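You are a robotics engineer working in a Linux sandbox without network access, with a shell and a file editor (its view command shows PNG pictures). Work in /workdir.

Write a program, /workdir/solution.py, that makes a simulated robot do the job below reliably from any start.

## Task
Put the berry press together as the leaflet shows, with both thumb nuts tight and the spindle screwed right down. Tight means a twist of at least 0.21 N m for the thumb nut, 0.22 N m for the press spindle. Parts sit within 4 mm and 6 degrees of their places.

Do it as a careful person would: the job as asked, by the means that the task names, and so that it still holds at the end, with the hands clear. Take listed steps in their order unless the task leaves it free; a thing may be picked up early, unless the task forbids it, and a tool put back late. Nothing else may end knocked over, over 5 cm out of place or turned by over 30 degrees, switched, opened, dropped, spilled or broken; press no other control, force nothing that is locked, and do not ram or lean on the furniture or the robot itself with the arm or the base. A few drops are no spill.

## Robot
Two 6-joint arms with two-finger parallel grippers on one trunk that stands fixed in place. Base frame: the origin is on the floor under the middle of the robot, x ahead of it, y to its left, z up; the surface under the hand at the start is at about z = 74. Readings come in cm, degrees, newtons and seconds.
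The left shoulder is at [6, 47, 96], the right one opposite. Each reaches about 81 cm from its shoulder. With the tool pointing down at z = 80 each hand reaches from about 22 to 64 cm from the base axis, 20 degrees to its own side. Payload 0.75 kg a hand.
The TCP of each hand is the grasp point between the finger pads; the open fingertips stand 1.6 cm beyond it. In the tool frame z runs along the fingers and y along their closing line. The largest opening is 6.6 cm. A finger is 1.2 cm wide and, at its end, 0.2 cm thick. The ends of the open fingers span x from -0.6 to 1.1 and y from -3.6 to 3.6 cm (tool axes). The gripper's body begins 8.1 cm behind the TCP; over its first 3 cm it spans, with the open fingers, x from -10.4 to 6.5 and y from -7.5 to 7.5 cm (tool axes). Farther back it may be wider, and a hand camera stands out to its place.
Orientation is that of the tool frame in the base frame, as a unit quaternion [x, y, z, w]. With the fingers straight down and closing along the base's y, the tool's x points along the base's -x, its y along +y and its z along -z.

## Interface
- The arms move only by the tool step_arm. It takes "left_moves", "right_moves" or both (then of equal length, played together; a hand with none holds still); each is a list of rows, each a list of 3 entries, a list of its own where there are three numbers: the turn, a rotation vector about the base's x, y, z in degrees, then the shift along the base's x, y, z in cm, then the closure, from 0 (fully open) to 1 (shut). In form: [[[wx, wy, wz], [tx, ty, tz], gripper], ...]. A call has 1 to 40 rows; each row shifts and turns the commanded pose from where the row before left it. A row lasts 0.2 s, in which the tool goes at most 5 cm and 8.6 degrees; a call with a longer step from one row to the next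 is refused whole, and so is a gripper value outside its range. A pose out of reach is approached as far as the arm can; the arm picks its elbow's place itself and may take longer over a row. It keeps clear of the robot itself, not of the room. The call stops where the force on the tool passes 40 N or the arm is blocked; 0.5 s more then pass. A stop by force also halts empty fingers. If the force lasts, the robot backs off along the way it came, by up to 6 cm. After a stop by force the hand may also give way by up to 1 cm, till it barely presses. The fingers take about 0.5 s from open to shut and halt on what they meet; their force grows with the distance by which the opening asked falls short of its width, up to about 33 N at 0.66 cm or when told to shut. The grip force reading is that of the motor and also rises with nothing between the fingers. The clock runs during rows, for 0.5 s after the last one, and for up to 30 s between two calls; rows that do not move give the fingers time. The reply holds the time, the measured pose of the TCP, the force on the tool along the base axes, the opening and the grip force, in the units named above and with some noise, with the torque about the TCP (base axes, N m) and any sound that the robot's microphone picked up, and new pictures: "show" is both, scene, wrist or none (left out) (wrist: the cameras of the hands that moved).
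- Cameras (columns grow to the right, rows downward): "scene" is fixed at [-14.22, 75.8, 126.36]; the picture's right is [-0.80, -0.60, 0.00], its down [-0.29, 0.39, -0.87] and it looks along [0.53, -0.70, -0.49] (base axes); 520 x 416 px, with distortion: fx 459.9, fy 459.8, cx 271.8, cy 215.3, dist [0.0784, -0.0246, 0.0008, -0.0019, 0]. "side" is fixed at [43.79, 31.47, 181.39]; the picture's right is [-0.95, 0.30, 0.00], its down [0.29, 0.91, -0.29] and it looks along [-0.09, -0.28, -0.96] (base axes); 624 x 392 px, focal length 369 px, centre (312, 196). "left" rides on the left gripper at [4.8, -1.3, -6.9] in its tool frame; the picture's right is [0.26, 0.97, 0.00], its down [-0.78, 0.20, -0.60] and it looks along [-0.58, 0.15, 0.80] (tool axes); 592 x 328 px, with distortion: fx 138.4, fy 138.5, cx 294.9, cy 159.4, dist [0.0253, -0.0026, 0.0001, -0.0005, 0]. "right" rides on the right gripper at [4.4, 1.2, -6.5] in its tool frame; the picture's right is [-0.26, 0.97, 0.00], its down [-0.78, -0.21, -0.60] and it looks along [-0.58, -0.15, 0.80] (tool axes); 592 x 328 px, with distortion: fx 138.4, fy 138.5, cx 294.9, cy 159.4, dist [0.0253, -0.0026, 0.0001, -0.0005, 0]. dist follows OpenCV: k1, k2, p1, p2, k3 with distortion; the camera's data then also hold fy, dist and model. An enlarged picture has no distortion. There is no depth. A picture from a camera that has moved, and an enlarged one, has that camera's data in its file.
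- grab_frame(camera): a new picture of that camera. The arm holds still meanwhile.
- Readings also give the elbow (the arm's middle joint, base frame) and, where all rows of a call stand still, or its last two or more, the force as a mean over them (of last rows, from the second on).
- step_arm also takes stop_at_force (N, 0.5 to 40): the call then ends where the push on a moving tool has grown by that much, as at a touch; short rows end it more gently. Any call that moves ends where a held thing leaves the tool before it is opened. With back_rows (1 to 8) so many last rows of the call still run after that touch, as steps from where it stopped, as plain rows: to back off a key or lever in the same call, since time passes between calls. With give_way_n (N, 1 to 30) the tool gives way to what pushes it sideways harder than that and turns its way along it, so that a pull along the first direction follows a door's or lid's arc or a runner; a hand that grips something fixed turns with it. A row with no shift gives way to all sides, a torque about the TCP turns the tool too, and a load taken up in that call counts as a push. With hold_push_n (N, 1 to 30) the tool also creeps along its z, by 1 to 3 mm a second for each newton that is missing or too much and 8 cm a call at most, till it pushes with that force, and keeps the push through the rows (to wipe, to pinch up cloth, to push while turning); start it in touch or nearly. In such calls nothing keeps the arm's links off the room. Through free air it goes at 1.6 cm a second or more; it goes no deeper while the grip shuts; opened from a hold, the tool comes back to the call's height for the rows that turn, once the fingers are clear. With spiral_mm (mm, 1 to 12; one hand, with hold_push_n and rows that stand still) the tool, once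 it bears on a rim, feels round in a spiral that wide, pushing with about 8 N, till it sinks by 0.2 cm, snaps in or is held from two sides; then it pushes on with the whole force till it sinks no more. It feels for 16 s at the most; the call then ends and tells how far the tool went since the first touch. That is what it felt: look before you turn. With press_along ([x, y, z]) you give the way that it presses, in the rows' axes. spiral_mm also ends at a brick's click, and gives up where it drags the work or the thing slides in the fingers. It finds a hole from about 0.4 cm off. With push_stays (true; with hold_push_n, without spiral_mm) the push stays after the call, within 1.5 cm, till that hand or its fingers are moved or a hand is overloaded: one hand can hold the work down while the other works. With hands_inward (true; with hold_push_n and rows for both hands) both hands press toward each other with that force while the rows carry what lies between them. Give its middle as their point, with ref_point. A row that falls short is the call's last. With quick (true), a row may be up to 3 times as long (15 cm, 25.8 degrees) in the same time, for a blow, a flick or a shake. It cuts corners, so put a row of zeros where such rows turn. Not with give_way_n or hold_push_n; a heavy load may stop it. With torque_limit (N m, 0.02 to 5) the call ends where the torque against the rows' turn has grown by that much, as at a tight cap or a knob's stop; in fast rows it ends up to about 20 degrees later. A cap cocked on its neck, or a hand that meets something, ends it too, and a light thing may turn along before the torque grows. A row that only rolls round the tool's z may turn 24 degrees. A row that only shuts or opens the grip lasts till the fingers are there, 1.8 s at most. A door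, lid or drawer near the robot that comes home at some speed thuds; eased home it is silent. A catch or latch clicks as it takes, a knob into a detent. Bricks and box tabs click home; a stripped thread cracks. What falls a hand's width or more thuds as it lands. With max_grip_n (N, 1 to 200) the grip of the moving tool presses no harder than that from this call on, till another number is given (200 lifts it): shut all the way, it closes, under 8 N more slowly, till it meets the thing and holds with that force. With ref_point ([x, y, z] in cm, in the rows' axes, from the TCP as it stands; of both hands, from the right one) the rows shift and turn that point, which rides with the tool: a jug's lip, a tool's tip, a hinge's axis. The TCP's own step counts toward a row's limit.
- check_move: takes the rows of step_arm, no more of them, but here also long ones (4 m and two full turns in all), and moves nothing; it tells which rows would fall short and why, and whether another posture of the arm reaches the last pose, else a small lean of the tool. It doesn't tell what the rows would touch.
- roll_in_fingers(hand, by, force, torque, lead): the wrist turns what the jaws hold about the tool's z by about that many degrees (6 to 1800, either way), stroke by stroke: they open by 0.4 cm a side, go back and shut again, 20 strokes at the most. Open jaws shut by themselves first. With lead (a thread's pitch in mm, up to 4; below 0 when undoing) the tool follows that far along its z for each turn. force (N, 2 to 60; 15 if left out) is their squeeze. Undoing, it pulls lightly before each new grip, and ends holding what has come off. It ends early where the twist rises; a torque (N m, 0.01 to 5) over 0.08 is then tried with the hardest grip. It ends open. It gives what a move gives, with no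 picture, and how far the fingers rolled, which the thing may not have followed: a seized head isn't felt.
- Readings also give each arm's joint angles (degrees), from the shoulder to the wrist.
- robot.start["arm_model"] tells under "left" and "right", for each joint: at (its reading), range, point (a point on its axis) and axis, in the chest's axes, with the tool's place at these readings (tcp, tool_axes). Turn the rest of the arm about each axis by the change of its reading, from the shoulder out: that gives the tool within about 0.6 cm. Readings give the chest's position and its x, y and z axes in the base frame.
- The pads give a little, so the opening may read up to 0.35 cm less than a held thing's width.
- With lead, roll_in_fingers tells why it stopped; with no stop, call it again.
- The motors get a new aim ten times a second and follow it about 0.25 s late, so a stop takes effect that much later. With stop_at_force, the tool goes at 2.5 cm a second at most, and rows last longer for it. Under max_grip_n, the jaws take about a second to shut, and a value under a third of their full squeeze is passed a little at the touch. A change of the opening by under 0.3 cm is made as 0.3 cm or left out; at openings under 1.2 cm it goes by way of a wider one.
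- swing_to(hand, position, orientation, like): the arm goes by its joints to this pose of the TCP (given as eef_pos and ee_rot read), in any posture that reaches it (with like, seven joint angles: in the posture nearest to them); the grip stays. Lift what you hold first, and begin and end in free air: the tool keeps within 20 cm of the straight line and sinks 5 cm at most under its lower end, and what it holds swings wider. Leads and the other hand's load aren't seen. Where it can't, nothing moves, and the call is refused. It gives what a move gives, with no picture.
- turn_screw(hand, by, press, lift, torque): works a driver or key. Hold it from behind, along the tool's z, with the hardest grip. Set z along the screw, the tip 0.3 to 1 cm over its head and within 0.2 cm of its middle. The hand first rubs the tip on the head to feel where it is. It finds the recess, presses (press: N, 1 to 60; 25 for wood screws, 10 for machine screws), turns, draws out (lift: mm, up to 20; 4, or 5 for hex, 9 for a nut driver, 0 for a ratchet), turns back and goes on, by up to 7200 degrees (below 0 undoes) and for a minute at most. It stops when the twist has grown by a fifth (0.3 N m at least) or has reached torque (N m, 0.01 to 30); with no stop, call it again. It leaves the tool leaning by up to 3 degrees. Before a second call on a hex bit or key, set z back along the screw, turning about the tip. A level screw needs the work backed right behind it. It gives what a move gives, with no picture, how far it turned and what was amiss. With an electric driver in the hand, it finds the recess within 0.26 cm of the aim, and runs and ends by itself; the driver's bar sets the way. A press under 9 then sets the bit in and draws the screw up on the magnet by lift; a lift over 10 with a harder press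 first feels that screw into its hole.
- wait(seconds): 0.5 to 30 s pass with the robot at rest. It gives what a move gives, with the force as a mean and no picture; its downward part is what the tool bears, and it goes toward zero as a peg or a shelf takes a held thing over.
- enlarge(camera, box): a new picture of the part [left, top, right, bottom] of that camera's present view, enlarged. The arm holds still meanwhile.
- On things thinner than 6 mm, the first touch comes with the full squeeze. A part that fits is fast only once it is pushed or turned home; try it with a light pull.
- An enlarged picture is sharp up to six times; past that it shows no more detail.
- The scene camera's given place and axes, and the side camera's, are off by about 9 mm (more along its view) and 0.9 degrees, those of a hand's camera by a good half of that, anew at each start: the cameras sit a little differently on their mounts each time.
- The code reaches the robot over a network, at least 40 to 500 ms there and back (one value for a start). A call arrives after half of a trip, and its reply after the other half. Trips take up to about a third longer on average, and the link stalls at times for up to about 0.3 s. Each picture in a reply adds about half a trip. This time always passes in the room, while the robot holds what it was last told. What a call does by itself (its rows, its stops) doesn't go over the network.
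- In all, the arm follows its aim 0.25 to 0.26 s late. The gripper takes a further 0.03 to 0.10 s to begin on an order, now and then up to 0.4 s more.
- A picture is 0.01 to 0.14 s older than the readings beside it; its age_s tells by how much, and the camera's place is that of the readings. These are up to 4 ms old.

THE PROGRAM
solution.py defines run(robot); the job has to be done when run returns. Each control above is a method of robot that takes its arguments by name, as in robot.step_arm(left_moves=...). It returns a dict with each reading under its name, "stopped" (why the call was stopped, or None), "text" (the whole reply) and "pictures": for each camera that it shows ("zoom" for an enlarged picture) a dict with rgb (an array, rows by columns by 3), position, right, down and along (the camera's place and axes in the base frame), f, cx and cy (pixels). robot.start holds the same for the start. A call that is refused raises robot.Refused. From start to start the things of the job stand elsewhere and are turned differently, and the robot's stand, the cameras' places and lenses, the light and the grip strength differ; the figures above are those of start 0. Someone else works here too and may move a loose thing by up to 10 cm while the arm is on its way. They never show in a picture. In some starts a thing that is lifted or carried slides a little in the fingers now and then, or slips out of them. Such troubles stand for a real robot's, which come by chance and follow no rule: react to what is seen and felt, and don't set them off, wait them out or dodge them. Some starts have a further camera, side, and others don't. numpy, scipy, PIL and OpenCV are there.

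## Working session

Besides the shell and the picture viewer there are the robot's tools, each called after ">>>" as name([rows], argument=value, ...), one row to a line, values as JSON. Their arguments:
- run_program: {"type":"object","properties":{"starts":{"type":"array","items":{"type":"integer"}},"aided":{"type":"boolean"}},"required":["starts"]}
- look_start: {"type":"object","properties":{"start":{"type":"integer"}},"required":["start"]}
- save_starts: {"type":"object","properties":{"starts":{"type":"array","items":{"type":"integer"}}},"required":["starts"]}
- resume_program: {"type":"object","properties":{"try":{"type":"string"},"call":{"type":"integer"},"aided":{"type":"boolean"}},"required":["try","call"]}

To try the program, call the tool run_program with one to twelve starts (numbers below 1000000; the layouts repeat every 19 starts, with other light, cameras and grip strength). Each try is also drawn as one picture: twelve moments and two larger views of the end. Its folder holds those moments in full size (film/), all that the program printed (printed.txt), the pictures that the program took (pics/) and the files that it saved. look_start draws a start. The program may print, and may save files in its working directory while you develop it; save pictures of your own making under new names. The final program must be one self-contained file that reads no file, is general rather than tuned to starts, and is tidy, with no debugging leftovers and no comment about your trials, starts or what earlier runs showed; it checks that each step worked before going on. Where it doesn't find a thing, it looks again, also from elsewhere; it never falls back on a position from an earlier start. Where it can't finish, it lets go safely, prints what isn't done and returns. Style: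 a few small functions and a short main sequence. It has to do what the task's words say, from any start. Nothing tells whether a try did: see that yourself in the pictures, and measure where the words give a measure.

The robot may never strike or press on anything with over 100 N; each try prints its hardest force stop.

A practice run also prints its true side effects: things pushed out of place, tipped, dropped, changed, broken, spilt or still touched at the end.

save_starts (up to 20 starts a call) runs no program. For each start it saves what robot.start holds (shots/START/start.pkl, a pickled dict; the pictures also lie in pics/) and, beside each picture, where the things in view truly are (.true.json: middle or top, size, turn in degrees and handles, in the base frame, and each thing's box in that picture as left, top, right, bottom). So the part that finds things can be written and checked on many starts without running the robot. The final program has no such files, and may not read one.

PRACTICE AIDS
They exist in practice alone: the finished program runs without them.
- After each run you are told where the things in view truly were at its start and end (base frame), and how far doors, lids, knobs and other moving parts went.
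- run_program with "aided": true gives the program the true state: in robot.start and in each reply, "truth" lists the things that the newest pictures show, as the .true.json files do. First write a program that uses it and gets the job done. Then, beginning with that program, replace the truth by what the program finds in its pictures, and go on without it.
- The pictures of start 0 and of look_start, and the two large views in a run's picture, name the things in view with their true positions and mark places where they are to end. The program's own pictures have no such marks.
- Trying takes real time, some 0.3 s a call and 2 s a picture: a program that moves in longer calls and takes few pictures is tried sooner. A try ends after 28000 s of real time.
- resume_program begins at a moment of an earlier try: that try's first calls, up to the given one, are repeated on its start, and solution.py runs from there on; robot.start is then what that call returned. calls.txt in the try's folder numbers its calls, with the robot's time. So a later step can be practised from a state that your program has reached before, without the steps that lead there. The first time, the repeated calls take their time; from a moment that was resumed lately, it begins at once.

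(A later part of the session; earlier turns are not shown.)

```bash
cd /workdir; cat dev/arm.py dev/plan.py
```

```text
from world import *


# ------------------------------------------------------------------ one arm
# Joints: waist, shoulder (from upright), elbow (from straight), forearm roll, wrist pitch, wrist roll.

STIFFNESS = 2.3                                          # of shoulder and elbow, N m per degree
STICTION = np.array([0.13, 0.95, 0.42, 0.1, 0.12, 0.1])  # how far a joint's aim must lead it before it moves
DRAG = np.array([0, -0.33, -0.03, 0, 0, 0])              # the lead in the middle of that band
SAG = np.array([0, 0.55, 0.5, 0, 0, 0])                  # a further lag, which the force doesn't show
LIMITS = np.array([[-150, -60, 10, -170, 8, -172], [150, 79, 150, 170, 123, 172]])


class Mishap(Exception):
    """Something went wrong that is worth another try."""


def ease(s):
    s = np.clip(s, 0, 1)
    return s * s * (3 - 2 * s)


class Hand:
    """An arm with its gripper and camera, in the world's frame.

    errors: true less read, as learnt from the pictures, of six joints, the shoulder's place and the camera's mount.
    load: the part that is carried. hold: its pose in the tool's axes."""

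    def __init__(self, robot, side, base):
        self.robot, self.side, self.base = robot, side, base
        model = robot.start['arm_model'][side]
        points = np.array(model['point'] + [model['tcp']])[[1, 3, 5, 7]]
        self.shoulder, self.lengths = points[0] + robot.start['chest position'], norm(np.diff(points, axis=0), axis=1)
        self.first_doubt = np.diag(np.square([1.5, 1.5, 2, 4, 3, 4, 1.2, 1.2, 0.6, 0, 0, 0, 0, 0, 0]))
        self.doubt = self.first_doubt + np.diag(np.square([0] * 9 + [0.35, 0.35, 0.6, 0.4, 0.4, 0.4]))
        self.errors, self.stray = np.zeros(15), np.zeros(15)
        self.closure, self.load, self.hold, self.hop = 0., None, None, None
        self.read = self.aim = self.solve(self.read_pose(robot.start))
        self.drift = 10
        self.note(robot.start)
        self.lens = View(robot.start['pictures'][side])
        self.mount = inv(self.read_pose(robot.start)) @ self.lens.read

    # -- kinematics in the robot's base frame, and in the world's

    def chain(self, q):
        upper, fore, hand = self.lengths
        waist, shoulder, elbow, roll, pitch, twist = np.moveaxis(q, -1, 0)
        wrist = shift(*self.shoulder) @ rz(waist) @ ry(shoulder) @ shift(z=upper) @ ry(elbow) @ shift(z=fore)
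        return wrist @ rz(roll) @ ry(pitch) @ shift(z=hand) @ rz(twist)

    def solve(self, T, least_bend=0):
        upper, fore, hand = self.lengths
        x, y, z = np.moveaxis(T[..., :3, 3] - hand * T[..., :3, 2] - self.shoulder, -1, 0)
        stretch = (x * x + y * y + z * z - upper ** 2 - fore ** 2) / (2 * upper * fore)
        waist, elbow = np.arctan2(y, x), np.arccos(np.clip(stretch, -1, np.cos(np.radians(least_bend))))
        shoulder = np.arctan2(np.hypot(x, y), z) - np.arctan2(fore * np.sin(elbow), upper + fore * np.cos(elbow))
        R = ry(-np.degrees(shoulder + elbow)) @ rz(-np.degrees(waist)) @ T
        roll, twist = np.arctan2(R[..., 1, 2], R[..., 0, 2]), np.arctan2(R[..., 2, 1], -R[..., 2, 0])
        pitch = np.arccos(np.clip(R[..., 2, 2], -1, 1))
        return np.degrees(np.stack([waist, shoulder, elbow, roll, pitch, twist], -1))

    @property
    def stand(self):
        """The robot's base frame, as this arm has found it."""
        return self.base @ shift(*self.errors[6:9])

    def tool_at(self, read, errors=None):
        errors = self.errors if errors is None else errors
        return self.base @ shift(*errors[6:9]) @ self.chain(read + errors[:6])

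    def camera_at(self, read, errors=None):
        errors = self.errors if errors is None else errors
        return self.tool_at(read, errors) @ self.mount @ motion(errors[9:])

    def joints_for(self, tools, least_bend=25):
        """The readings at which the tool truly has these poses, or comes as near as it can."""
        return np.clip(self.solve(inv(self.stand) @ tools, least_bend + self.errors[2]) - self.errors[:6], *LIMITS)

    def own_room(self, tools, openings):
        """How far the robot will reckon the gripper to be from its platform; it doesn't go where they would touch."""
        edge = carry(inv(self.chain(self.joints_for(tools))), PLATFORM_EDGE)
        return gripper_room(edge, openings[:, None]).min(-1) + 0.3

    def slopes(self, pose_at):
        """Steps of the tool or the camera, in its own axes, per unit of each error."""
        moved = np.array([pose_at(self.read, self.errors + 0.01 * e) for e in np.eye(15)])
        return gap(shift(), inv(pose_at(self.read)) @ moved).T / 0.01

    @property
    def pose(self):
        return self.tool_at(self.read)

    @property
    def holding(self):
        return self.opening > self.hop.width - 0.55

    def strain(self, tools):
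        """How awkward these tool poses are for the arm; infinite where it can't hold them well."""
        _, shoulder, elbow, roll, pitch, twist = np.moveaxis(self.joints_for(tools), -1, 0)
        stretched = (np.maximum(48 - elbow, 0) / 16) ** 2 + (np.maximum(36 - elbow, 0) / 5) ** 2
        cost = stretched + ((180 - lean(tools)) / 40) ** 2 + (roll / 60) ** 2 + (20 / pitch) ** 2 + (twist / 150) ** 4
        arm_fine = (elbow > 26) & (elbow < 135) & (shoulder < 77)
        wrist_fine = (np.abs(roll) < 150) & (pitch > 16) & (pitch < 118) & (np.abs(twist) < 165)
        return np.where(arm_fine & wrist_fine & (lean(tools) > 95), cost, np.inf)

    # -- readings

    def read_pose(self, reply):
        T = shift(*reply[self.side + '_eef_pos'])
        T[:3, :3] = Rotation.from_quat(reply[self.side + '_ee_rot']).as_matrix()
        return T

    def moved_to(self, read):
        travel = np.abs(read - self.read).max()
        self.doubt = self.doubt + np.diag(np.square([0.1] * 6 + [0.06] * 3 + [0] * 6)) * (0.05 + travel / 30)
        self.read, self.drift = read, self.drift + (travel / 10) ** 2
        self.carry_load()

    def carry_load(self):
        if self.load:
            self.load.pose = self.pose @ self.hold

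    def note(self, reply, free=True):
        """Takes a reply in. In free air the force tells how far shoulder and elbow lag behind the motors' aim."""
        self.moved_to(self.solve(self.read_pose(reply)))
        self.opening = reply[self.side + '_finger_gap']
        self.force = np.array(reply.get(self.side + '_mean force', reply[self.side + '_contact_force']))
        wrists = self.chain(self.read + np.vstack([np.zeros(6), np.eye(6) / 100])) @ [0, 0, -self.lengths[2], 1]
        force = self.force + (self.load.kind.weight if self.load else 0) * UP
        self.lead = (wrists[0] - wrists[1:])[:, :3] @ force * np.degrees(1) / STIFFNESS * [0, 1, 1, 0, 0, 0]
        if free:
            self.drift = (self.drift + 0.05) / (self.drift + 1.05)
            self.aim = self.aim + self.drift * (self.read + self.lead - self.aim)
        if np.abs(self.read + self.lead - self.aim).max() > 8:
            self.aim = self.read + self.lead

    # -- moving

    def leads(self, path):
        """How far the aims have to lead on this way through joint readings."""
        reach = norm(carry(self.chain(path[-1]), [0, 0, -10])[:2] - self.shoulder[:2])
        slip, leads = np.zeros(6), []
        for step in np.diff(path, axis=0, prepend=[self.read]):
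            slip = np.clip(slip + step / 0.12, -1, 1)
            leads.append((DRAG + slip * STICTION) * [1, reach / 55, 1, 1, 1, 1])
        return np.array(leads)

    def rows_to(self, aims):
        poses = self.chain(np.vstack([self.aim, aims]) - SAG)
        steps, self.aim = gap(poses[:-1], poses[1:]), aims[-1]
        lengths = np.maximum(norm(steps[:, :3], axis=1) / 4.9, norm(steps[:, 3:], axis=1) / 8.5)
        parts = np.ceil(lengths + 1e-6).astype(int)
        return [[list(step[3:]), list(step[:3]), self.closure]
                for step in np.repeat(steps / parts[:, None], parts, axis=0)]

    def still(self, count):
        return [[[0, 0, 0], [0, 0, 0], self.closure]] * count

    def send(self, rows, free, **options):
        for first in range(0, len(rows), 40):
            reply = self.robot.step_arm(**{self.side + '_moves': rows[first:first + 40]}, **options)
            self.note(reply, free and first + 40 >= len(rows))
            if reply['stopped']:
                self.aim, self.drift = self.read + self.lead, 10
                return reply['stopped']

    def follow(self, path, free=True, **options):
        """Runs through joint readings, a row each; tells why it was stopped, if it was. free: no touch is expected."""
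        stopped = self.send(self.rows_to(path + self.leads(path)) + self.still(2), free, **options)
        if stopped and self.hop:
            self.note(self.robot.wait(seconds=0.6), False)
        if self.load and not self.holding:
            raise Mishap(f'the {self.load.kind.name} slipped out of the fingers')
        if stopped and free:
            raise Mishap(stopped)
        return stopped

    def line(self, *goals, pace=1.5):
        """Joint readings along straight ways from pose to pose, at about `pace` cm a row."""
        poses = [self.pose]
        for goal in goals:
            step = gap(poses[-1], goal)
            rows = int(np.ceil(max(norm(step[:3]) / pace, norm(step[3:]) / 4) + 1e-6))
            poses += list(nudge(poses[-1], ease(np.arange(1, rows + 1) / rows)[:, None] * step))
        return self.joints_for(np.array(poses[1:]))

    def off(self, goal):
        """How far the tool, or the foot of its load, is beside where this pose has it; height counts less."""
        points = carry(self.hold, self.load.kind.foot) if self.load else [[0, 0, 1]]
        return norm((carry(goal, points) - carry(self.pose, points)) * [1, 1, 0.3], axis=1).max()

    def move(self, goal, within=0.3, pace=1.5, free=True):
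        """Goes straight to a pose; tries again while it is farther off than that."""
        for _ in range(4):
            self.follow(self.line(goal, pace=pace), free)
            if self.off(goal) < within:
                break

    def haul(self, way):
        """Takes the tool along a way against a steady drag: the aims move on by what is missing of each short step.

        Fingers that push ease off upward where they bear down, which adds to the drag, and stop once they climb."""
        start, length, pushing = self.pose, norm(way), not self.hop.width
        self.follow(self.line(shift(*unit(way) * 0.5) @ start), False)
        for _ in range(10 + int(2 * length)):
            moved = (self.pose - start)[:3, 3]
            done, rise = moved @ unit(way), pushing * np.clip(moved[2] + 0.04 * self.force[2], -0.3, 1)
            if done > length - 0.3 or pushing and done > 1.5 and moved[2] > 0.35:
                break
            missing = self.joints_for(shift(*unit(way) * (done + 0.7) + rise * UP) @ start) - self.read
            aims = np.linspace(self.aim, self.aim + missing * [1 if pushing else 2, 1, 1, 1, 1, 0.5], 4)[1:]
            if self.send(self.rows_to(aims), False):
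                break

    def open_to(self, opening, at=None):
        """Moves the fingers, with the joints at rest in the middle of their friction."""
        rows = self.rows_to((self.read if at is None else self.joints_for(at)) + self.leads(self.read[None]))
        self.closure = float(np.clip(1 - opening / WIDEST, 0, 1))
        self.send(rows + self.still(1), False)

    def picture(self, points=None):
        """What the hand's camera sees; enlarged to these points, if any are given."""
        if points is None:
            view = View(self.robot.grab_frame(camera=self.side)['pictures'][self.side])
        else:
            self.lens.pose = self.camera_at(self.read)
            view = View(self.robot.enlarge(camera=self.side, box=self.lens.frame(points, 5))['pictures']['zoom'])
        self.moved_to(self.solve(view.read @ inv(self.mount)))
        view.source, view.joints, view.opening, view.pose = self, self.read, self.opening, self.camera_at(self.read)
        return view

    def limbs(self):
        """The arm's bulk, as models with their poses."""
        q = self.read + self.errors[:6]
        upper = self.stand @ shift(*self.shoulder) @ rz(q[0]) @ ry(q[1])
        return [(LIMB, upper), (LIMB, upper @ shift(z=self.lengths[0]) @ ry(q[2])), (BODY_MODEL, self.pose)]


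class Eye:
    """The fixed camera."""

    def __init__(self, robot, base):
        self.robot, self.lens = robot, View(robot.start['pictures']['scene'])
        self.first_doubt = self.doubt = spread(1.2, 1.2)
        self.pose, self.stray = base @ self.lens.read, np.zeros(6)

    def picture(self, points):
        self.lens.pose = self.pose
        view = View(self.robot.enlarge(camera='scene', box=self.lens.frame(points, 6))['pictures']['zoom'])
        view.source, view.pose = self, self.pose
        return view
from arm import *


# ------------------------------------------------------------------ planning

RNG = np.random.default_rng(0)

# One pick and place. grasp: the tool's pose in the part's axes. The part goes from source to spot and is turned there.
Hop = namedtuple('Hop', 'part hand grasp width source spot turn')


def way_out(kind, tools):
    """How open fingers leave a part: as nearly up as their closing line allows, or back from under a handle."""
    closing = tools[..., :3, 1]
    return -tools[..., :3, 2] if kind is SPINDLE else unit(UP - closing * closing[..., 2:])


def backed(kind, tools, distance):
    result = tools.copy()
    result[..., :3, 3] += way_out(kind, tools) * np.asarray(distance)[..., None]
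    return result


def hover_height(kind, pose, tools):
    """How far the fingers have to back off to be clear of the part."""
    tips, way = tools[..., :3, 3] + TIP_Z * tools[..., :3, 2], way_out(kind, tools)
    return np.clip((way @ carry(pose, kind.model.cloud).T).max(-1) - (way * tips).sum(-1) + 1.5, 2.7, 8)


def levelled(kind, pose):
    """A round part's pose, spun so that its y is level."""
    side = np.cross(UP, pose[:3, 2])
    if not kind.round or norm(side) < 0.03:
        return pose
    x, y, _ = side @ pose[:3, :3]
    return pose @ rz(np.degrees(np.arctan2(-x, y)))


def in_sight(hand, tools, points):
    """The share of these points that the hand's camera has in the band between its fingers and the picture's top."""
    x, y, z = np.moveaxis(carry(inv(tools), points) - hand.mount[:3, 3], -1, 0)
    return ((x > -0.45 * z) & (x < 0.24 * z) & (np.abs(y) < 1.5 * z)).mean(-1)


def grasp_costs(hand, kind, spot, cloud):
    """For every grasp of a part on this spot (if it is held, for the present one): its cost, and the best turn."""
    pose, rise, turns = spot.pose, spot.rise, kind.turns if spot.turns is None else spot.turns
    grasps, widths = (inv(hand.hold)[None], np.array([hand.hop.width])) if hand.load else (kind.grasps, kind.widths)
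    tools = pose @ turns @ grasps[:, None]
    costs = hand.strain(tools) + (np.abs(tools[..., 2, 1]) / 0.5) ** 2
    some = np.nonzero(costs < 14)
    tools, opening = tools[some], widths[some[0]] + PLAY
    stages = [tools, backed(kind, tools, 1.2), backed(kind, tools, hover_height(kind, pose, tools)),
              shift(z=rise / 2 + 0.7) @ tools, shift(z=rise + 1.5) @ tools]
    cost = np.max([costs[some]] + [hand.strain(stage) for stage in (stages[2], stages[4])], axis=0)
    if spot.on:
        cost += 2 * np.maximum(1 - in_sight(hand, stages[4], carry(spot.on.pose, BASE.samples)) / 0.35, 0) ** 2
    cloud = cloud[norm(cloud - pose[:3, 3], axis=1) < 25 + rise + norm(kind.model.high[:2])]
    room = np.where(cost < 16, 2., 0)
    for stage in stages:
        free = room > 0.1
        room[free] = np.min([room[free], tool_room(stage[free], opening[free], cloud),
                             hand.own_room(stage[free], opening[free])], axis=0)
    costs = np.full(costs.shape, np.inf)
    costs[some] = np.where(room > 0.1, cost + (0.3 / np.maximum(room, 0.1)) ** 2, np.inf)
    return costs.min(1), turns[costs.argmin(1)]


def free_places(bench, kind, rest, cloud, cost=0):
    """Spots on the board or the table, handy and clear of all else, for a part that is put down like this."""
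    around, spots = cKDTree(cloud[cloud[:, 2] > -0.5, :2]), []
    places = grid(np.arange(-22, 9, 2), np.arange(-48, 49, 2))
    places = np.c_[places, floor_at(places)]
    for yaw in [0] if kind.round and rest[2, 2] > 0.99 else range(0, 180 if rest[2, 2] > 0.99 else 360, 30):
        points = places[:, None] + carry(rz(yaw) @ rest, kind.model.cloud[::1 + len(kind.model.cloud) // 60])
        level = np.ptp(floor_at(np.array([0.96 * points, 1.04 * points])), axis=(0, 2)) == 0
        free = level & (np.abs(points[..., 0] + 7) < 17.5).all(1)
        free &= around.query(points[..., :2], distance_upper_bound=2.5)[0].min(1) > 2.5
        for handy in carry(bench.stand, [(32, y, 75) for y in (0, 0, 0, 25, -25)]):
            if free.any():
                place = places[free][(norm(places - handy, axis=1) - 3 * places[:, 2])[free].argmin()]
                free &= norm(places - place, axis=1) > 7
                spots.append(Spot(shift(*place) @ rz(yaw) @ rest, cost=cost - place[2]))
    return spots


def parking(bench, part, cloud):
    """Other spots where a part can be put down, to be taken again otherwise or by the other hand."""
    kind = part.kind
    spots = [spot for spot in SOCKETS.get(kind, []) if norm(cloud - carry(spot.pose, [0, 0, 5.5]), axis=1).min() > 1.6]
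    fallen = [(part.as_it_is, 5)] if kind in (STAVE, POST, RAM) and lean(part.pose) > 60 else []
    for rest, cost in kind.parks + fallen:
        spots += free_places(bench, kind, rest, cloud, cost)
    return [spot for spot in spots
            if spot.turns is not None or part.strayed_from(kind.nearest(spot.pose, part.pose)) > 1.5]


def filling_order(bench, kind):
    """The seats of this kind, ordered so that the ones that are filled first hinder the others least."""
    def cost(seat):
        filled = np.vstack([cloud] + [carry(other.pose, kind.model.cloud) for other in seats if other is not seat])
        return min(min(grasp_costs(hand, kind, seat, filled)[0] + kind.costs) for hand in bench.hands)

    seats, cloud, order = list(bench.seats[kind]), bench.cloud(*bench.loose(kind)), []
    while seats:
        order.insert(0, min(seats, key=cost))
        seats.remove(order[0])
    return order


def way_in(bench):
    """How the base gets to where one arm reaches all of it from above: straight toward the robot, then slantwise.

    Returns the two stops, the parts that lie in the way, and the level points that the base sweeps."""
    def swept(corner, end):
        low = BASE.model.cloud[BASE.model.cloud[:, 2] < 2.1][::2, :2]
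        track = np.vstack([np.linspace((0, 0), corner, 8), np.linspace(corner, end, 6)])
        return cKDTree((track[:, None] + low).reshape(-1, 2))

    def blocks(points):
        return way.query(points[:, :2], distance_upper_bound=1.5)[0].min() < 1.5

    straight, aside = grid(np.arange(0, 14, 0.5), span(10, 0.5)).T
    corners, ends, options = np.c_[-straight, 0 * aside], np.c_[-straight - np.abs(aside), aside], []
    reach = np.array([norm(ends - carry(hand.stand, hand.shoulder)[:2], axis=1) for hand in bench.hands])
    costs = (np.maximum(reach - 53, 0) ** 2 + [[0], [2]]).min(0) + 0.25 * norm(ends, axis=1) + (straight > 0) / 2
    for k in np.argsort(np.where(ends[:, 0] > -14.2, costs, np.inf)):
        if options and costs[k] > min(options)[0]:
            break
        way = swept(corners[k], ends[k])
        if not blocks(STANDS.cloud):
            options.append((costs[k] + 2 * sum(blocks(part.cloud) for part in bench.loose()), k))
    k = min(options)[1]
    way = swept(corners[k], ends[k])
    return [corners[k], ends[k]], [part for part in bench.loose() if blocks(part.cloud)], way.data


def plan(bench, parts, goals, whim=0, dislike=0):
    """The first hop of the cheapest chain of hops that brings one of the parts to one of the goals, or None.

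    whim: how much chance is added to the costs, so that a second try goes another way.
    dislike: a further cost for each grasp."""
    def add(spot, cloud):
        spots.append(spot)
        tables.append([grasp_costs(hand, kind, spot, cloud) for hand in bench.hands])

    kind, spots, tables = parts[0].kind, [], []
    cloud = bench.cloud(*bench.riders(parts[0])) if len(parts) == 1 else bench.cloud()
    for part in parts:
        add(Spot(levelled(kind, part.pose), part.depth_in(SOCKETS.get(kind, []) + goals), np.inf), bench.cloud(part))
    ends = [np.inf] * len(parts) + [0] * len(goals)
    for batch in (lambda: goals), (lambda: parking(bench, parts[0], cloud)):
        for spot in batch():
            add(spot, cloud)
        costs = np.array([[table[0] for table in pair] for pair in tables])
        costs += whim * RNG.random(costs.shape)
        fares = np.array([spot.cost + 4 for spot in spots])
        hops = costs[:, None] + costs + kind.costs + dislike + fares[:, None, None]
        cheapest, onward = hops.min((2, 3)), np.r_[ends, np.full(len(spots) - len(ends), np.inf)]
        for _ in range(2):
            onward[len(ends):] = (cheapest + onward).min(1)[len(ends):]
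        totals = cheapest[:len(parts)] + onward
        if totals.min() < 10:
            break
    if np.isfinite(totals.min()):
        source, to = np.unravel_index(totals.argmin(), totals.shape)
        h, g = np.unravel_index(hops[source, to].argmin(), hops.shape[2:])
        part, taken, put = parts[source], tables[source][h][1][g], tables[to][h][1][g]
        grasp = inv(part.pose) @ spots[source].pose @ taken @ kind.grasps[g]
        return Hop(part, bench.hands[h], grasp, kind.widths[g], Spot(part.pose, spots[source].rise),
                   spots[to], put @ kind.grasps[g] @ inv(grasp))


def plan_onward(bench, hop, spots):
    """The hop carried on to the best of these spots, with the part as it now lies in the fingers, or None."""
    options = [(*grasp_costs(hop.hand, hop.part.kind, spot, bench.cloud(hop.part)), spot) for spot in spots]
    costs, turns, spot = min(options, key=lambda option: option[0][0] + option[2].cost, default=([np.inf], None, None))
    return hop._replace(grasp=inv(hop.hand.hold), spot=spot, turn=turns[0]) if np.isfinite(costs[0]) else None


def slip_room(grasp):
    """How far the gripper stays from the seated hoop if fingers that push the base slip over its rim and along it."""
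    tip = carry(grasp, [PAD_X, 0, TIP_Z])
    slipped = np.array([shift(*carry(rz(way), tip * [0.75, 0.75, 2]) - tip) @ grasp for way in (-18, 0, 18)])
    return gripper_room(carry(inv(slipped) @ SEATS[HOOP][0][0], HOOP.model.cloud), 0).min()


def plan_slide(bench, place, whim):
    """A hop that takes the base up to 5 cm nearer to a place, and that way.

    It goes along the line through its middle and the fingers; the arm is stiffest if its shoulder is on that line."""
    base, way = bench.base, np.r_[place - bench.base.pose[:2, 3], 0]
    tools = base.pose @ BASE.grasps
    outward = unit((carry(tools, [[PAD_X, 0, 1]])[:, 0] - base.pose[:3, 3]) * [1, 1, 0])
    forward, pushing = outward * np.sign(BASE.widths - 0.1)[:, None], BASE.widths == 0
    in_line = np.array([outward @ unit((carry(hand.stand, hand.shoulder) - base.middle) * [1, 1, 0])
                        for hand in bench.hands])
    ahead, tight = forward @ unit(way), np.maximum(2 - np.array([slip_room(grasp) for grasp in BASE.grasps]), 0)
    dislike = np.where(ahead > 0.5, 30 * (1 - ahead) + pushing * (200 * (1 - in_line) + 10 * tight), np.inf)
    hop = plan(bench, [base], [Spot(shift(*unit(way) * min(norm(way), 5)) @ base.pose)], whim, dislike)
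    if not hop:
        return None, way
    forward = forward[np.abs(BASE.grasps - hop.grasp).sum((1, 2)).argmin()]
    return hop, forward * min(forward @ way + (hop.width == 0), 5)


def plan_stroke(bench, part):
    """A hop that only takes hold of a part on its thread, and how many degrees clockwise that hold can turn it."""
    kind, cloud, options = part.kind, bench.cloud(part), []
    pose = shift(*part.pose[:3, 3]) @ rz(heading(part.pose))
    for hand in bench.hands:
        for g in np.flatnonzero((lean(kind.grasps) > 141) & (kind.costs == 0)):
            tools = pose @ rz(np.arange(0, -720, -15)) @ kind.grasps[g]
            costs = np.maximum(hand.strain(tools), hand.strain(backed(kind, tools, 3)))
            costs[np.tile(tool_room(tools[:24], kind.widths[g] + PLAY, cloud) < 0.2, 2)] = np.inf
            smooth = np.abs(np.diff(hand.joints_for(tools), axis=0)).max(1) < 40
            for first in range(0, 24, 24 // len(kind.turns)):
                steps = min(np.argmin(np.r_[(np.isfinite(costs[1:]) & smooth)[first:], False]), 18)
                worth = steps - (180 - lean(kind.grasps[g])) / 4 - costs[first:first + steps + 1].max() / 2
                hop = Hop(part, hand, inv(pose) @ tools[first], kind.widths[g], Spot(part.pose), None, None)
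                options.append((worth, len(options), 15 * steps, hop))
    worth, _, angle, hop = max(options)
    return (hop, angle) if np.isfinite(worth) and angle else (None, 0)


def clearance(hand, tools, cloud):
    """How much room (5 at the most) the gripper and its load have at these poses."""
    free = tool_room(tools, max(hand.opening, WIDEST * (1 - hand.closure)), cloud)
    if hand.load:
        points = carry(tools @ hand.hold, hand.load.kind.model.cloud[::2])
        nearest = cKDTree(cloud).query(points, distance_upper_bound=5)[0]
        free = np.minimum(free, np.minimum(nearest, open_room(points)).min(1))
    return np.minimum(free, 5)


def route(hand, goal, cloud):
    """Joint readings for a way to these: up as far as is needed, across and down; slowly where it is narrow."""
    def raised(joints, level):
        tool = hand.tool_at(joints)
        rises = np.arange(1, min(level - carry(tool, lowest)[:, 2].min(), 22), 1.2)
        return np.vstack([joints, *(hand.joints_for(shift(z=rise) @ tool, min(joints[2], 33)) for rise in rises)])

    tried, lowest = [], carry(hand.hold, hand.load.kind.model.corners) if hand.load else [[0, 0, TIP_Z]]
    for level in (0, 5, 8, 12, 16, 21, 26):
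        stops = np.vstack([raised(hand.read, level), raised(goal, level)[::-1]])
        path = np.vstack([hand.read] + [np.linspace(a, b, 2 + int(norm((b - a) / [1.5, 1.5, 2.5, 5, 4, 6])))[1:]
                                        for a, b in zip(stops, stops[1:])])
        tools = hand.tool_at(path)
        steps, free = gap(tools[:-1], tools[1:]), clearance(hand, tools, cloud)
        aside = np.r_[0, np.cumsum(norm(steps * [1, 1, 0.2, 0.1, 0.1, 0.1], axis=1))]
        wanted = np.minimum(np.minimum(free[0] + 0.3 * aside, free[-1] + 0.3 * (aside[-1] - aside)) - 0.3, 2.5)
        tried.append((max((wanted - free).max(), 0) + level / 100, len(tried), path, steps, free))
        if (free >= wanted).all():
            break
    _, _, path, steps, free = min(tried)
    lengths = np.maximum(norm(steps[:, :3], axis=1), norm(steps[:, 3:], axis=1) / 2) + 1e-6
    done = np.cumsum(lengths) - lengths / 2
    paces = np.minimum(np.clip(0.5 + free[1:], 1, 4), np.sqrt(0.2 + 1.5 * np.minimum(done, lengths.sum() - done)))
    rows = np.r_[0, np.cumsum(lengths / paces)]
    marks = np.linspace(0, rows[-1], 3 + int(rows[-1]))[1:]
    return np.transpose([np.interp(marks, rows, joint) for joint in path.T])


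def viewpoint(hand, target, distance, cloud, slant=0):
    """A tool pose at which the hand's camera has the target in clear view, about `slant` degrees from above."""
    way, tilt, roll, extra = grid(np.arange(0, 360, 15), np.arange(0, 76, 7.5), np.arange(0, 360, 30), [0, 4, 8, 14]).T
    back = motion(np.outer(distance + extra, [0, 0, -1, 0, 0, 0]))
    tools = shift(*target) @ rz(way) @ ry(180 - tilt) @ rz(roll) @ back @ ry(8) @ shift(*-hand.mount[:3, 3])
    far = norm(hand.joints_for(tools) - hand.read, axis=1)
    costs = hand.strain(tools) + ((tilt - slant) / 20) ** 2 + extra / 4 + (far / 120) ** 2
    order = np.argsort(costs)[:min(300, np.isfinite(costs).sum())]
    free = order[tool_room(tools[order], WIDEST, cloud) > 3]
    return tools[free[0]] if len(free) else None
```

```bash
cd /workdir; cat dev/see.py
```

```text
from plan import *


# ------------------------------------------------------------------ seeing

def best_step(sights, frame, slopes, doubt, rounds=4, count=1500):
    """Searches, from coarse to fine, for the errors that bring edges onto the pictures'.

    sights: pairs of a view and edges, which move by `slopes @ errors` in the frame's axes. doubt: their covariance."""
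    root = np.linalg.cholesky(doubt + 1e-9 * np.eye(len(doubt)))
    sights = [(view, Edges(*(x[::1 + len(edges.point) // 250] for x in edges)))
              for view, edges in sights if len(edges.point) >= 8]
    sways = [norm(view.pull(edges.point, view.across(edges.point, edges.along), frame) @ slopes @ root, axis=1).mean()
             for view, edges in sights]
    pool, size = np.zeros((1, len(doubt))), 1.3
    for _ in range(rounds if sights else 0):
        draws = pool[RNG.integers(len(pool), size=count)] + size * RNG.standard_normal((count, len(doubt)))
        steps = np.vstack([pool, draws]) @ (slopes @ root).T
        moves = frame @ motion(steps) @ inv(frame)
        slacks = [max(2, 2 ** round(np.log2(0.5 * size * sway + 1e-9))) for sway in sways]
        scores = sum(view.rate(edges, moves, slack) * min(len(edges.point), 60)
                     for (view, edges), slack in zip(sights, slacks))
        seen = np.linalg.pinv(slopes @ root, 1e-3) @ steps.T
        pool = seen.T[np.argsort(-scores * np.exp(-(seen ** 2).sum(0) / 150))[:25]]
        size *= 0.45
    return root @ pool[0]


TINTS = dict(  # log (red / green), log (blue / green) and log green, each less the board's
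    floor=[(0, 0, 0), (0, 0, -0.5), (-0.41, 0.04, 0.25), (-0.41, 0.04, -0.3), (-0.14, 0.01, -0.1),
           (-0.28, 0.03, 0), (-0.2, 0.15, -1.2)],
    blue=[(-0.38, 0.31, 0.2), (-0.3, 0.25, -0.4)], steel=[(-0.23, 0.18, 0.6), (-0.17, 0.13, 0.1), (-0.12, 0.09, -0.3)],
    beech=[(-0.2, -0.02, 0.7), (-0.1, -0.08, 0.55), (-0.02, -0.13, 0.25), (0.03, -0.18, -0.1)],
    oak=[(0.1, -0.29, -0.1), (0.06, -0.22, 0.3), (0, -0.15, 0.5), (0.03, -0.22, 0.6), (-0.08, -0.09, 0.72)],
    brass=[(-0.25, -0.1, 0.8), (-0.23, -0.2, 0.7), (-0.15, -0.38, 0.6), (0, -0.55, 0.3), (0.05, -0.6, -0.2)])
TINTS['bright'] = TINTS['mirror'] = TINTS['steel']
TILTS = np.array([shift(), *(turn(axis, way * angle) for angle, way, axis in grid([12, 25, 40, 55], [1, -1], [0, 1]))])


def tints(rgb):
    red, green, blue = np.moveaxis(np.log(np.clip(rgb, 0, 255) + 5), -1, 0)
    return np.stack([red - green, blue - green, green], -1)


def dropped(kind, turns, places, base):
    """Poses of a part let down, with these turns, over these places, and whether what it lies on is uneven."""
    poses = turns.copy()
    poses[:, :3, 3] = np.c_[places, np.zeros(len(places))] - turns[:, :3, :3] @ kind.model.middle
    points = carry(poses, kind.model.cloud[::1 + len(kind.model.cloud) // 80])
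    below = relief(points, base)
    poses[:, 2, 3] += (below - points[..., 2]).max(1)
    return poses, np.ptp(below, axis=1) > 0


def distinct(kind, poses, scores, count, apart):
    """Indices of the best poses that differ from each other."""
    order, chosen = np.argsort(-scores)[:3000], []
    corners = carry(poses[order], kind.model.corners)
    while len(order) and len(chosen) < count:
        chosen.append(order[0])
        far = norm(corners - corners[0], axis=2).max(1) > apart
        order, corners = order[far], corners[far]
    return np.array(chosen, int)


def guesses(kind, view, likeness, base):
    """Resting poses at which a part would cover pixels that look like it, each with the share of such pixels."""
    def alike(points, every=1):
        u, v = np.moveaxis(np.clip(view.project(points) + 1.5, 0, view.size + 1).astype(int), -1, 0)
        return padded[kind.stuff_of[::every], v, u].mean(-1)

    def cover(poses):
        return alike(carry(poses, kind.samples))

    padded = np.pad(likeness, ((0, 0), (1, 1), (1, 1)), constant_values=0.2)
    places, found = grid(np.arange(-25, 15, 0.6), np.arange(-48, 48, 0.6)), []
    ground = np.c_[places, relief(places, base)]
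    for rest in kind.rests:
        poses = []
        for T in rz(np.arange(0, 1 if kind.round and abs(rest[2, 2]) > 0.99 else 360, 10)) @ rest:
            marks = (kind.samples[::7] - kind.model.middle) @ T[:3, :3].T + carry(rest, kind.model.middle) * UP
            likely = np.argsort(-alike(ground[:, None] + marks, 7))[:30]
            poses.append(dropped(kind, np.tile(T, (30, 1, 1)), places[likely], base)[0])
        poses = np.concatenate(poses)
        poses = poses[distinct(kind, poses, cover(poses), 12 // len(kind.rests) + 2, 1.5)]
        which, tilt, x, y = grid(range(len(poses)), range(len(TILTS)), span(0.8, 0.4), span(0.8, 0.4)).T
        which, tilt = which.astype(int), tilt.astype(int)
        middles = carry(poses, [kind.model.middle])[which, 0, :2] + np.c_[x, y]
        poses, on_edge = dropped(kind, TILTS[tilt] @ poses[which], middles, base)
        scores = cover(poses) * np.where(tilt == 0, 1, np.where(on_edge, 0.97, 0.8))
        best = scores.reshape(-1, 25).argmax(1) + np.arange(0, len(poses), 25)
        best = best[distinct(kind, poses[best], scores[best], 72 // len(kind.rests), 0.3)]
        found += zip(scores[best], poses[best])
    for spot in SOCKETS.get(kind, []):
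        found += [(1.6 * cover(T), T) for T in spot.pose @ (kind.turns if spot.turns is None else spot.turns)]
    return [(score, pose) for score, pose in found if score > 0.45]


def resting_doubt(kind, pose, sideways=0.4):
    """The doubt of a part that was just found: small in height and tilt where it lies flat on one level."""
    floors = floor_at(carry(pose, kind.model.cloud))
    flat = min(norm(rest[2, :3] - pose[2, :3]) for rest in kind.rests) < 0.02 and np.ptp(floors) == 0
    height, turns = (0.1, (1.5, 1.5, 6)) if flat else (0.3, 7)
    return spread((sideways, sideways, height), turns, inv(pose) @ shift(*carry(pose, kind.model.middle)))


def sliding(far):
    """The doubt of a thing that may have slid about that far."""
    return spread((far, far, 0), (0, 0, 7 * far))


def standing_parts():
    """The base, and the staves and posts in their stands."""
    return [Part(BASE, shift(), sliding(0.1)), *(Part(STAVE, slot, spread((0.04, 0.04, 0.01), 0.7)) for slot in RACK),
            *(Part(POST, stand, sliding(0.2)) for stand in POST_STANDS)]


def find_board(picture, table_height=74):
    """The pose of the robot's base frame in the world's, from a fixed camera."""
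    view, tried = View(picture), []
    scene = GROUND + [(part.kind.model, part.pose) for part in standing_parts()]
    for x, y, yaw in grid([35, 47, 59], [-16, -4, 8], [-15, 0, 15]):
        board = shift(x, y, table_height - TABLE_Z) @ rz(yaw)
        view.pose = inv(board) @ view.read
        edges = view.outline(scene, range(1, len(scene)), 12)
        steps = grid(span(7, 1), span(7, 1), [0], [0], [0], [-5, 0, 5])
        scores = view.rate(edges, motion(steps), 8)
        tried += [(scores[k], board @ motion(steps[k])) for k in np.argsort(-scores)[:2]]
    found = []
    for _, board in sorted(tried, key=lambda t: -t[0])[:6]:
        view.pose = inv(board) @ view.read
        edges = view.outline(scene, range(1, len(scene)))
        move = motion(best_step([(view, edges)], shift(), np.eye(6), spread(1, (0.5, 0.5, 2))))
        found.append((view.rate(edges, move[None], 2)[0], board @ move))
    board = max(found, key=lambda t: t[0])[1]
    return inv(shift(*board[:2, 3], table_height - TABLE_Z) @ rz(heading(board)))


class Bench:
    """All that is believed about the hands and the parts."""

    def __init__(self, robot):
        base = find_board(robot.start['pictures']['scene'])
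        self.hands, self.parts = [Hand(robot, side, base) for side in ('left', 'right')], standing_parts()
        self.troubles = Mishap, robot.Refused, np.linalg.LinAlgError
        self.base, self.eye, self.lost, self.lookouts, self.mishaps = self.parts[0], Eye(robot, base), [], [], 0
        self.seats = {kind: [Spot(place, rise, on=self.base, turns=ANY_WAY if kind is SPINDLE else None)
                             for place in places] for kind, (places, rise) in SEATS.items()}

    @property
    def stand(self):
        return sum(hand.stand for hand in self.hands) / 2

    def scene(self, view):
        """The ground, the parts and what the picture can show of the robot, as they stood for it."""
        def fingers(tool, opening):
            return [(model, tool @ shift(y=side * opening / 2)) for model, side in FINGERS]

        platform = [(PLATFORM, self.stand)]
        if view.source is self.eye:
            view.pose = self.eye.pose
            arms = [piece for hand in self.hands for piece in fingers(hand.pose, hand.opening) + hand.limbs()]
            return GROUND + [(part.kind.model, part.pose) for part in self.parts] + arms + platform
        hand = view.source
        tool, view.pose = hand.tool_at(view.joints), hand.camera_at(view.joints)
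        parts = [(part.kind.model, tool @ hand.hold if part is hand.load else part.pose) for part in self.parts]
        return GROUND + parts + fingers(tool, view.opening) + platform

    def index(self, part):
        return len(GROUND) + self.parts.index(part)

    def landmarks(self, *without):
        """The board, its stands and the parts that lie still."""
        without += tuple(hand.load for hand in self.hands)
        return [1, 2] + [self.index(part) for part in self.parts if part not in without]

    def loose(self, kind=None):
        """The parts (of one kind) that aren't in the press yet."""
        return [part for part in self.parts[1:] if not part.seat and kind in (None, part.kind)]

    def riders(self, part):
        """A part with what is seated on it."""
        return [other for other in self.parts if other is part or other.seat and other.seat.on is part]

    def fingertips(self):
        return len(GROUND) + len(self.parts) + np.arange(2)

    def adjust(self, thing, step):
        thing.stray = thing.stray + step
        if thing in self.hands:
            thing.errors = thing.errors + step
        elif thing is self.eye:
            thing.pose = thing.pose @ motion(step)
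        else:
            move = thing.pose @ motion(step) @ inv(thing.pose)
            for part in self.riders(thing):
                part.pose = move @ part.pose
        for hand in self.hands:
            if hand.load is thing:
                hand.hold = hand.hold @ motion(step)
            hand.carry_load()

    def equations(self, view, wanted, things, reach):
        """For each edge point: how it moves with the things' steps, its miss (both over its noise), and a weight."""
        edges = view.outline(self.scene(view), wanted)
        if not len(edges.point):
            return np.zeros((0, sum(len(thing.stray) for thing in things) + 2))
        sharpness = view.f[0] / norm(edges.point - view.pose[:3, 3], axis=1)
        across, miss, weight = view.match(edges, round(reach * np.clip(0.1 * np.median(sharpness), 1, 3)))
        columns, by_camera = [], -view.pull(edges.point, across, view.pose)
        for thing in things:
            if thing in self.hands:
                carried = np.isin(edges.thing, [*self.fingertips(), thing.load and self.index(thing.load)])[:, None]
                by_tool = carried * view.pull(edges.point, across, thing.pose) @ thing.slopes(thing.tool_at)
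                columns.append(by_tool + (thing is view.source) * by_camera @ thing.slopes(thing.camera_at))
            elif thing is self.eye:
                columns.append((thing is view.source) * by_camera)
            else:
                carried = np.isin(edges.thing, [*map(self.index, self.riders(thing))])[:, None]
                columns.append(carried * view.pull(edges.point, across, thing.pose))
        blur = np.where(edges.thing == 1, 0.3, 0.025)  # the board's edge shows as several lines
        noise = np.hypot(0.35, blur * sharpness)
        found, expected = np.bincount(edges.thing, weight)[edges.thing], np.bincount(edges.thing)[edges.thing]
        weight = weight / (1 + found / 40) * np.clip(5 * found / expected - 0.5, 0, 1)
        return np.c_[np.c_[np.hstack(columns), miss] / noise[:, None], weight]

    def refine(self, views, wanted, things, reaches=(4, 3, 2)):
        """Least squares: adjusts the things till the wanted edges lie on the pictures'. Returns the doubts left."""
        prior = inv(block_diag(*(thing.doubt + 1e-8 * np.eye(len(thing.stray)) for thing in things)))
        ends = np.cumsum([len(thing.stray) for thing in things])
        blocks = [slice(end - len(thing.stray), end) for thing, end in zip(things, ends)]
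        for reach in reaches:
            rows = np.vstack([self.equations(view, wanted, things, reach) for view in views])
            J, miss, step = rows[:, :-2], rows[:, -2], np.zeros(len(prior))
            stray = np.concatenate([thing.stray for thing in things])
            for width in (reach, 2, 1.5, 1.5):
                weight = rows[:, -1] / (1 + ((miss - J @ step) / (1.5 * width)) ** 2) ** 2
                certainty = prior + J.T * weight @ J
                step = np.linalg.solve(certainty, J.T * weight @ miss - prior @ stray)
            for thing, block in zip(things, blocks):
                self.adjust(thing, step[block])
        doubt = inv(certainty)
        return [doubt[block, block] for block in blocks]

    def settle(self, views, wanted, things, reaches=(4, 3, 2)):
        """Refines, and takes the outcome as what is believed from now on."""
        for thing, doubt in zip(things, self.refine(views, wanted, things, reaches)):
            thing.doubt, thing.stray = doubt, 0 * thing.stray

    def support(self, view, wanted):
        """The share of these things' edges that the picture bears out."""
        edges = view.outline(self.scene(view), wanted, 3)
        if not len(edges.point):
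            return 0.
        across, miss, weight = view.match(edges, 4)
        tolerance = np.hypot(0.7, 0.06 * view.f[0] / norm(edges.point - view.pose[:3, 3], axis=1))
        borne_out = np.minimum(2 * weight, 1) * np.exp(-0.5 * (miss / tolerance) ** 2)
        return float(borne_out @ balance(across) * len(miss) / (len(miss) + 8))

    def calibrate(self, views):
        """Finds how the camera sits on its hand, from the outlines of the fingers."""
        hand, view = views[0].source, views[0]
        edges = view.outline(self.scene(view), self.fingertips(), 3)
        self.adjust(hand, np.r_[np.zeros(9), best_step([(view, edges)], view.pose, -np.eye(6), hand.doubt[9:, 9:])])
        self.settle(views, self.fingertips(), [hand], (4, 3, 2, 2))

    def set_eye(self):
        """Finds the fixed camera's pose, and tells how well the landmarks bear it out."""
        view, wanted, self.eye.doubt = self.eye.picture(BOARD.corners), self.landmarks(), self.eye.first_doubt
        edges = view.outline(self.scene(view), wanted)
        self.adjust(self.eye, best_step([(view, edges)], view.pose, -np.eye(6), self.eye.doubt, 6))
        self.refine([view], wanted, [self.eye])
        standing = np.vstack([part.corners for part in self.parts[1:11]])
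        views = [view, self.eye.picture(self.base.corners), self.eye.picture(standing)]
        self.settle(views, wanted, [self.eye, *self.parts], (5, 3, 2, 2))
        return self.support(view, wanted)

    def pin(self, thing, views, wanted, widenings, enough):
        """Searches for a hand's errors or a part's pose, with ever wider doubt till the support is enough."""
        def restore(states):
            for other, state in zip(things, states):
                vars(other).update(state)

        things, tried, is_hand = self.hands + self.parts, [], thing in self.hands
        start, doubt = [dict(vars(other)) for other in things], thing.doubt + 1e-8 * np.eye(len(thing.stray))
        for more in [0, *widenings]:
            restore(start)
            thing.doubt = doubt + more
            sights = [(view, view.outline(self.scene(view), wanted)) for view in views]
            frame, slopes = (views[0].pose, -thing.slopes(thing.camera_at)) if is_hand else (thing.pose, np.eye(6))
            rounds, count = (6, 2500) if tried or np.trace(doubt) > 150 else (3, 600)
            self.adjust(thing, best_step(sights, frame, slopes, thing.doubt, rounds, count))
            self.refine(views, wanted, [thing])
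            counts = np.minimum([len(edges.point) for _, edges in sights], 60)
            possible = 1 if is_hand else np.clip(1.3 - thing.sunk, 0, 1)
            supports = possible * np.array([self.support(view, wanted) for view in views])
            support = counts @ supports / max(counts.sum(), 1)
            surprise = min(thing.stray @ np.linalg.solve(doubt, thing.stray) / 300, 0.15)
            tried.append((support - surprise, support, [dict(vars(other)) for other in things]))
            if counts.sum() < 50 or tried[-1][0] > enough and (supports > 0.8 * enough)[counts > 40].all():
                break
        _, support, states = max(tried, key=lambda t: t[0])
        restore(states if support > 0.25 else start)
        return support

    def likeness(self, view, kind):
        """How much each pixel looks like each stuff of this kind of part; little on known things and far off."""
        width, height = view.size // 4
        rays = view.rays(4 * grid(range(height), range(width))[:, ::-1] + 1.5)
        which = cast(self.scene(view), view.pose[:3, 3], rays)[2].reshape(height, width)
        x, y, _ = (view.pose[:3, 3] + rays * (1 - view.pose[2, 3]) / np.minimum(rays[:, 2:], -0.01)).T
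        far, on_base = ((np.abs(x + 5) > 23) | (np.abs(y) > 52)).reshape(height, width), which == self.index(self.base)
        taken, on_base = (cv2.resize(np.float32(mask), tuple(view.size)) > 0.3
                          for mask in (far | (which > 1) & ~on_base, on_base))
        tint = tints(view.rgb)
        if view.f[0] == view.source.lens.f[0] and (which == 1).sum() > 60:
            view.source.board_tint = np.median(cv2.resize(tint, (width, height))[which == 1], axis=0)
        tint = np.float32((tint - view.source.board_tint) * [1, 1, 0.15])
        apart = {name: np.min([norm(tint - np.float32([r, b, 0.15 * g]), axis=2) for r, b, g in shades], axis=0)
                 for name, shades in TINTS.items()}
        nearest = np.min(list(apart.values()), axis=0)
        likes = (np.clip(0.5 + (apart['floor'] - apart[stuff]) / 0.08, 0, 1)
                 * np.clip(1.5 - (apart[stuff] - nearest) / 0.06, 0, 1) for stuff in kind.stuffs)
        masks = (taken | on_base & (stuff not in ('oak', 'beech', 'brass')) for stuff in kind.stuffs)
        return np.array([cv2.GaussianBlur(np.where(mask, 0.2, like), (0, 0), view.f[0] / 150)
                         for mask, like in zip(masks, likes)])

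    def try_pose(self, views, kind, pose):
        """A part fitted from this pose on, and how well the pictures bear it out."""
        part = Part(kind, pose, resting_doubt(kind, pose))
        self.parts.append(part)
        support, part.stray = self.pin(part, views, [self.index(part)], [], 1), np.zeros(6)
        return support, self.parts.pop()

    def identify(self, views, kind):
        """The best fit of a part of this kind to what no known thing accounts for in the first picture."""
        def promise(guess):
            cover, pose = guess
            edges = views[0].outline(GROUND + [(kind.model, pose)], [len(GROUND)], 6)
            return cover * views[0].rate(edges, nudges, 4).max()

        nudges = motion(grid(*[span(0.4, 0.2)] * 3, [0], [0], [0]))
        best = sorted(guesses(kind, views[0], self.likeness(views[0], kind), self.base.pose), key=promise)[-8:]
        fits = [(cover, *self.try_pose(views, kind, pose)) for cover, pose in best]
        return max(((support * min(cover + 0.2, 1), part) for cover, support, part in fits),
                   key=lambda fit: fit[0], default=(0, None))

    def cloud(self, *without):
        """Points on all that stands in the way, with the front edge of the robot's own platform."""
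        clouds = [part.cloud for part in self.parts if part not in without]
        return np.vstack([STANDS.cloud, carry(self.stand, PLATFORM_EDGE), *clouds])

    def look(self, hand, part=None, also=np.zeros((0, 3))):
        """Corrects the hand and the parts from a wide picture and enlarged ones of a part; returns these pictures."""
        views, press = [hand.picture()], self.riders(self.base)
        shaky = self.base.doubt[0, 0] > 0.3 ** 2
        widenings = [hand.first_doubt * (k / 6) ** 2 for k in range(1, 7)]
        self.pin(hand, views, self.landmarks(part, *(press if shaky else [])), widenings, 0.4)
        if part:
            views += [camera.picture(np.vstack([part.corners, also])) for camera in (hand, self.eye)]
        if shaky or self.support(views[0], [self.index(self.base)]) < 0.3:
            self.pin(self.base, views, [*map(self.index, press)], [sliding(1), sliding(4)], 0.4)
        if part not in (None, self.base):
            self.pin(part, views[1:], [self.index(part)], [8 * part.doubt, 35 * part.doubt], 0.5)
        for other in self.parts:
            other.loosen(sliding(0.01))
        self.settle(views, self.landmarks(part) + ([self.index(part)] if part else []), [hand, self.eye, *self.parts])
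        return views

    def check(self, hand, part):
        """Looks at a part, and tells how well it is borne out."""
        return max(self.support(view, [self.index(part)]) for view in self.look(hand, part)[1:])

    def search(self, hand, kinds):
        """Looks for a part of each of these kinds that isn't known yet."""
        def close_ups(part):
            return [camera.picture(part.middle + 1.3 * (part.corners - part.middle)) for camera in (hand, self.eye)]

        wide = self.look(hand)[0]
        for kind in kinds:
            last = next((part for part in self.lost if part.kind is kind), None)
            fits = [(0.4, None)]
            if last and wide.inside(wide.project(last.corners)).all():
                support, part = self.try_pose(close_ups(last), kind, last.pose)
                fits.append((support - 0.1, part))
            if fits[-1][0] < 0.6:
                quality, part = self.identify([wide], kind)
                fits += [self.identify(close_ups(part), kind)] if quality > 0.3 else []
            _, part = max(fits, key=lambda fit: fit[0])
            if part:
                self.parts.append(part)
                self.lost = [other for other in self.lost if other is not last]
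```

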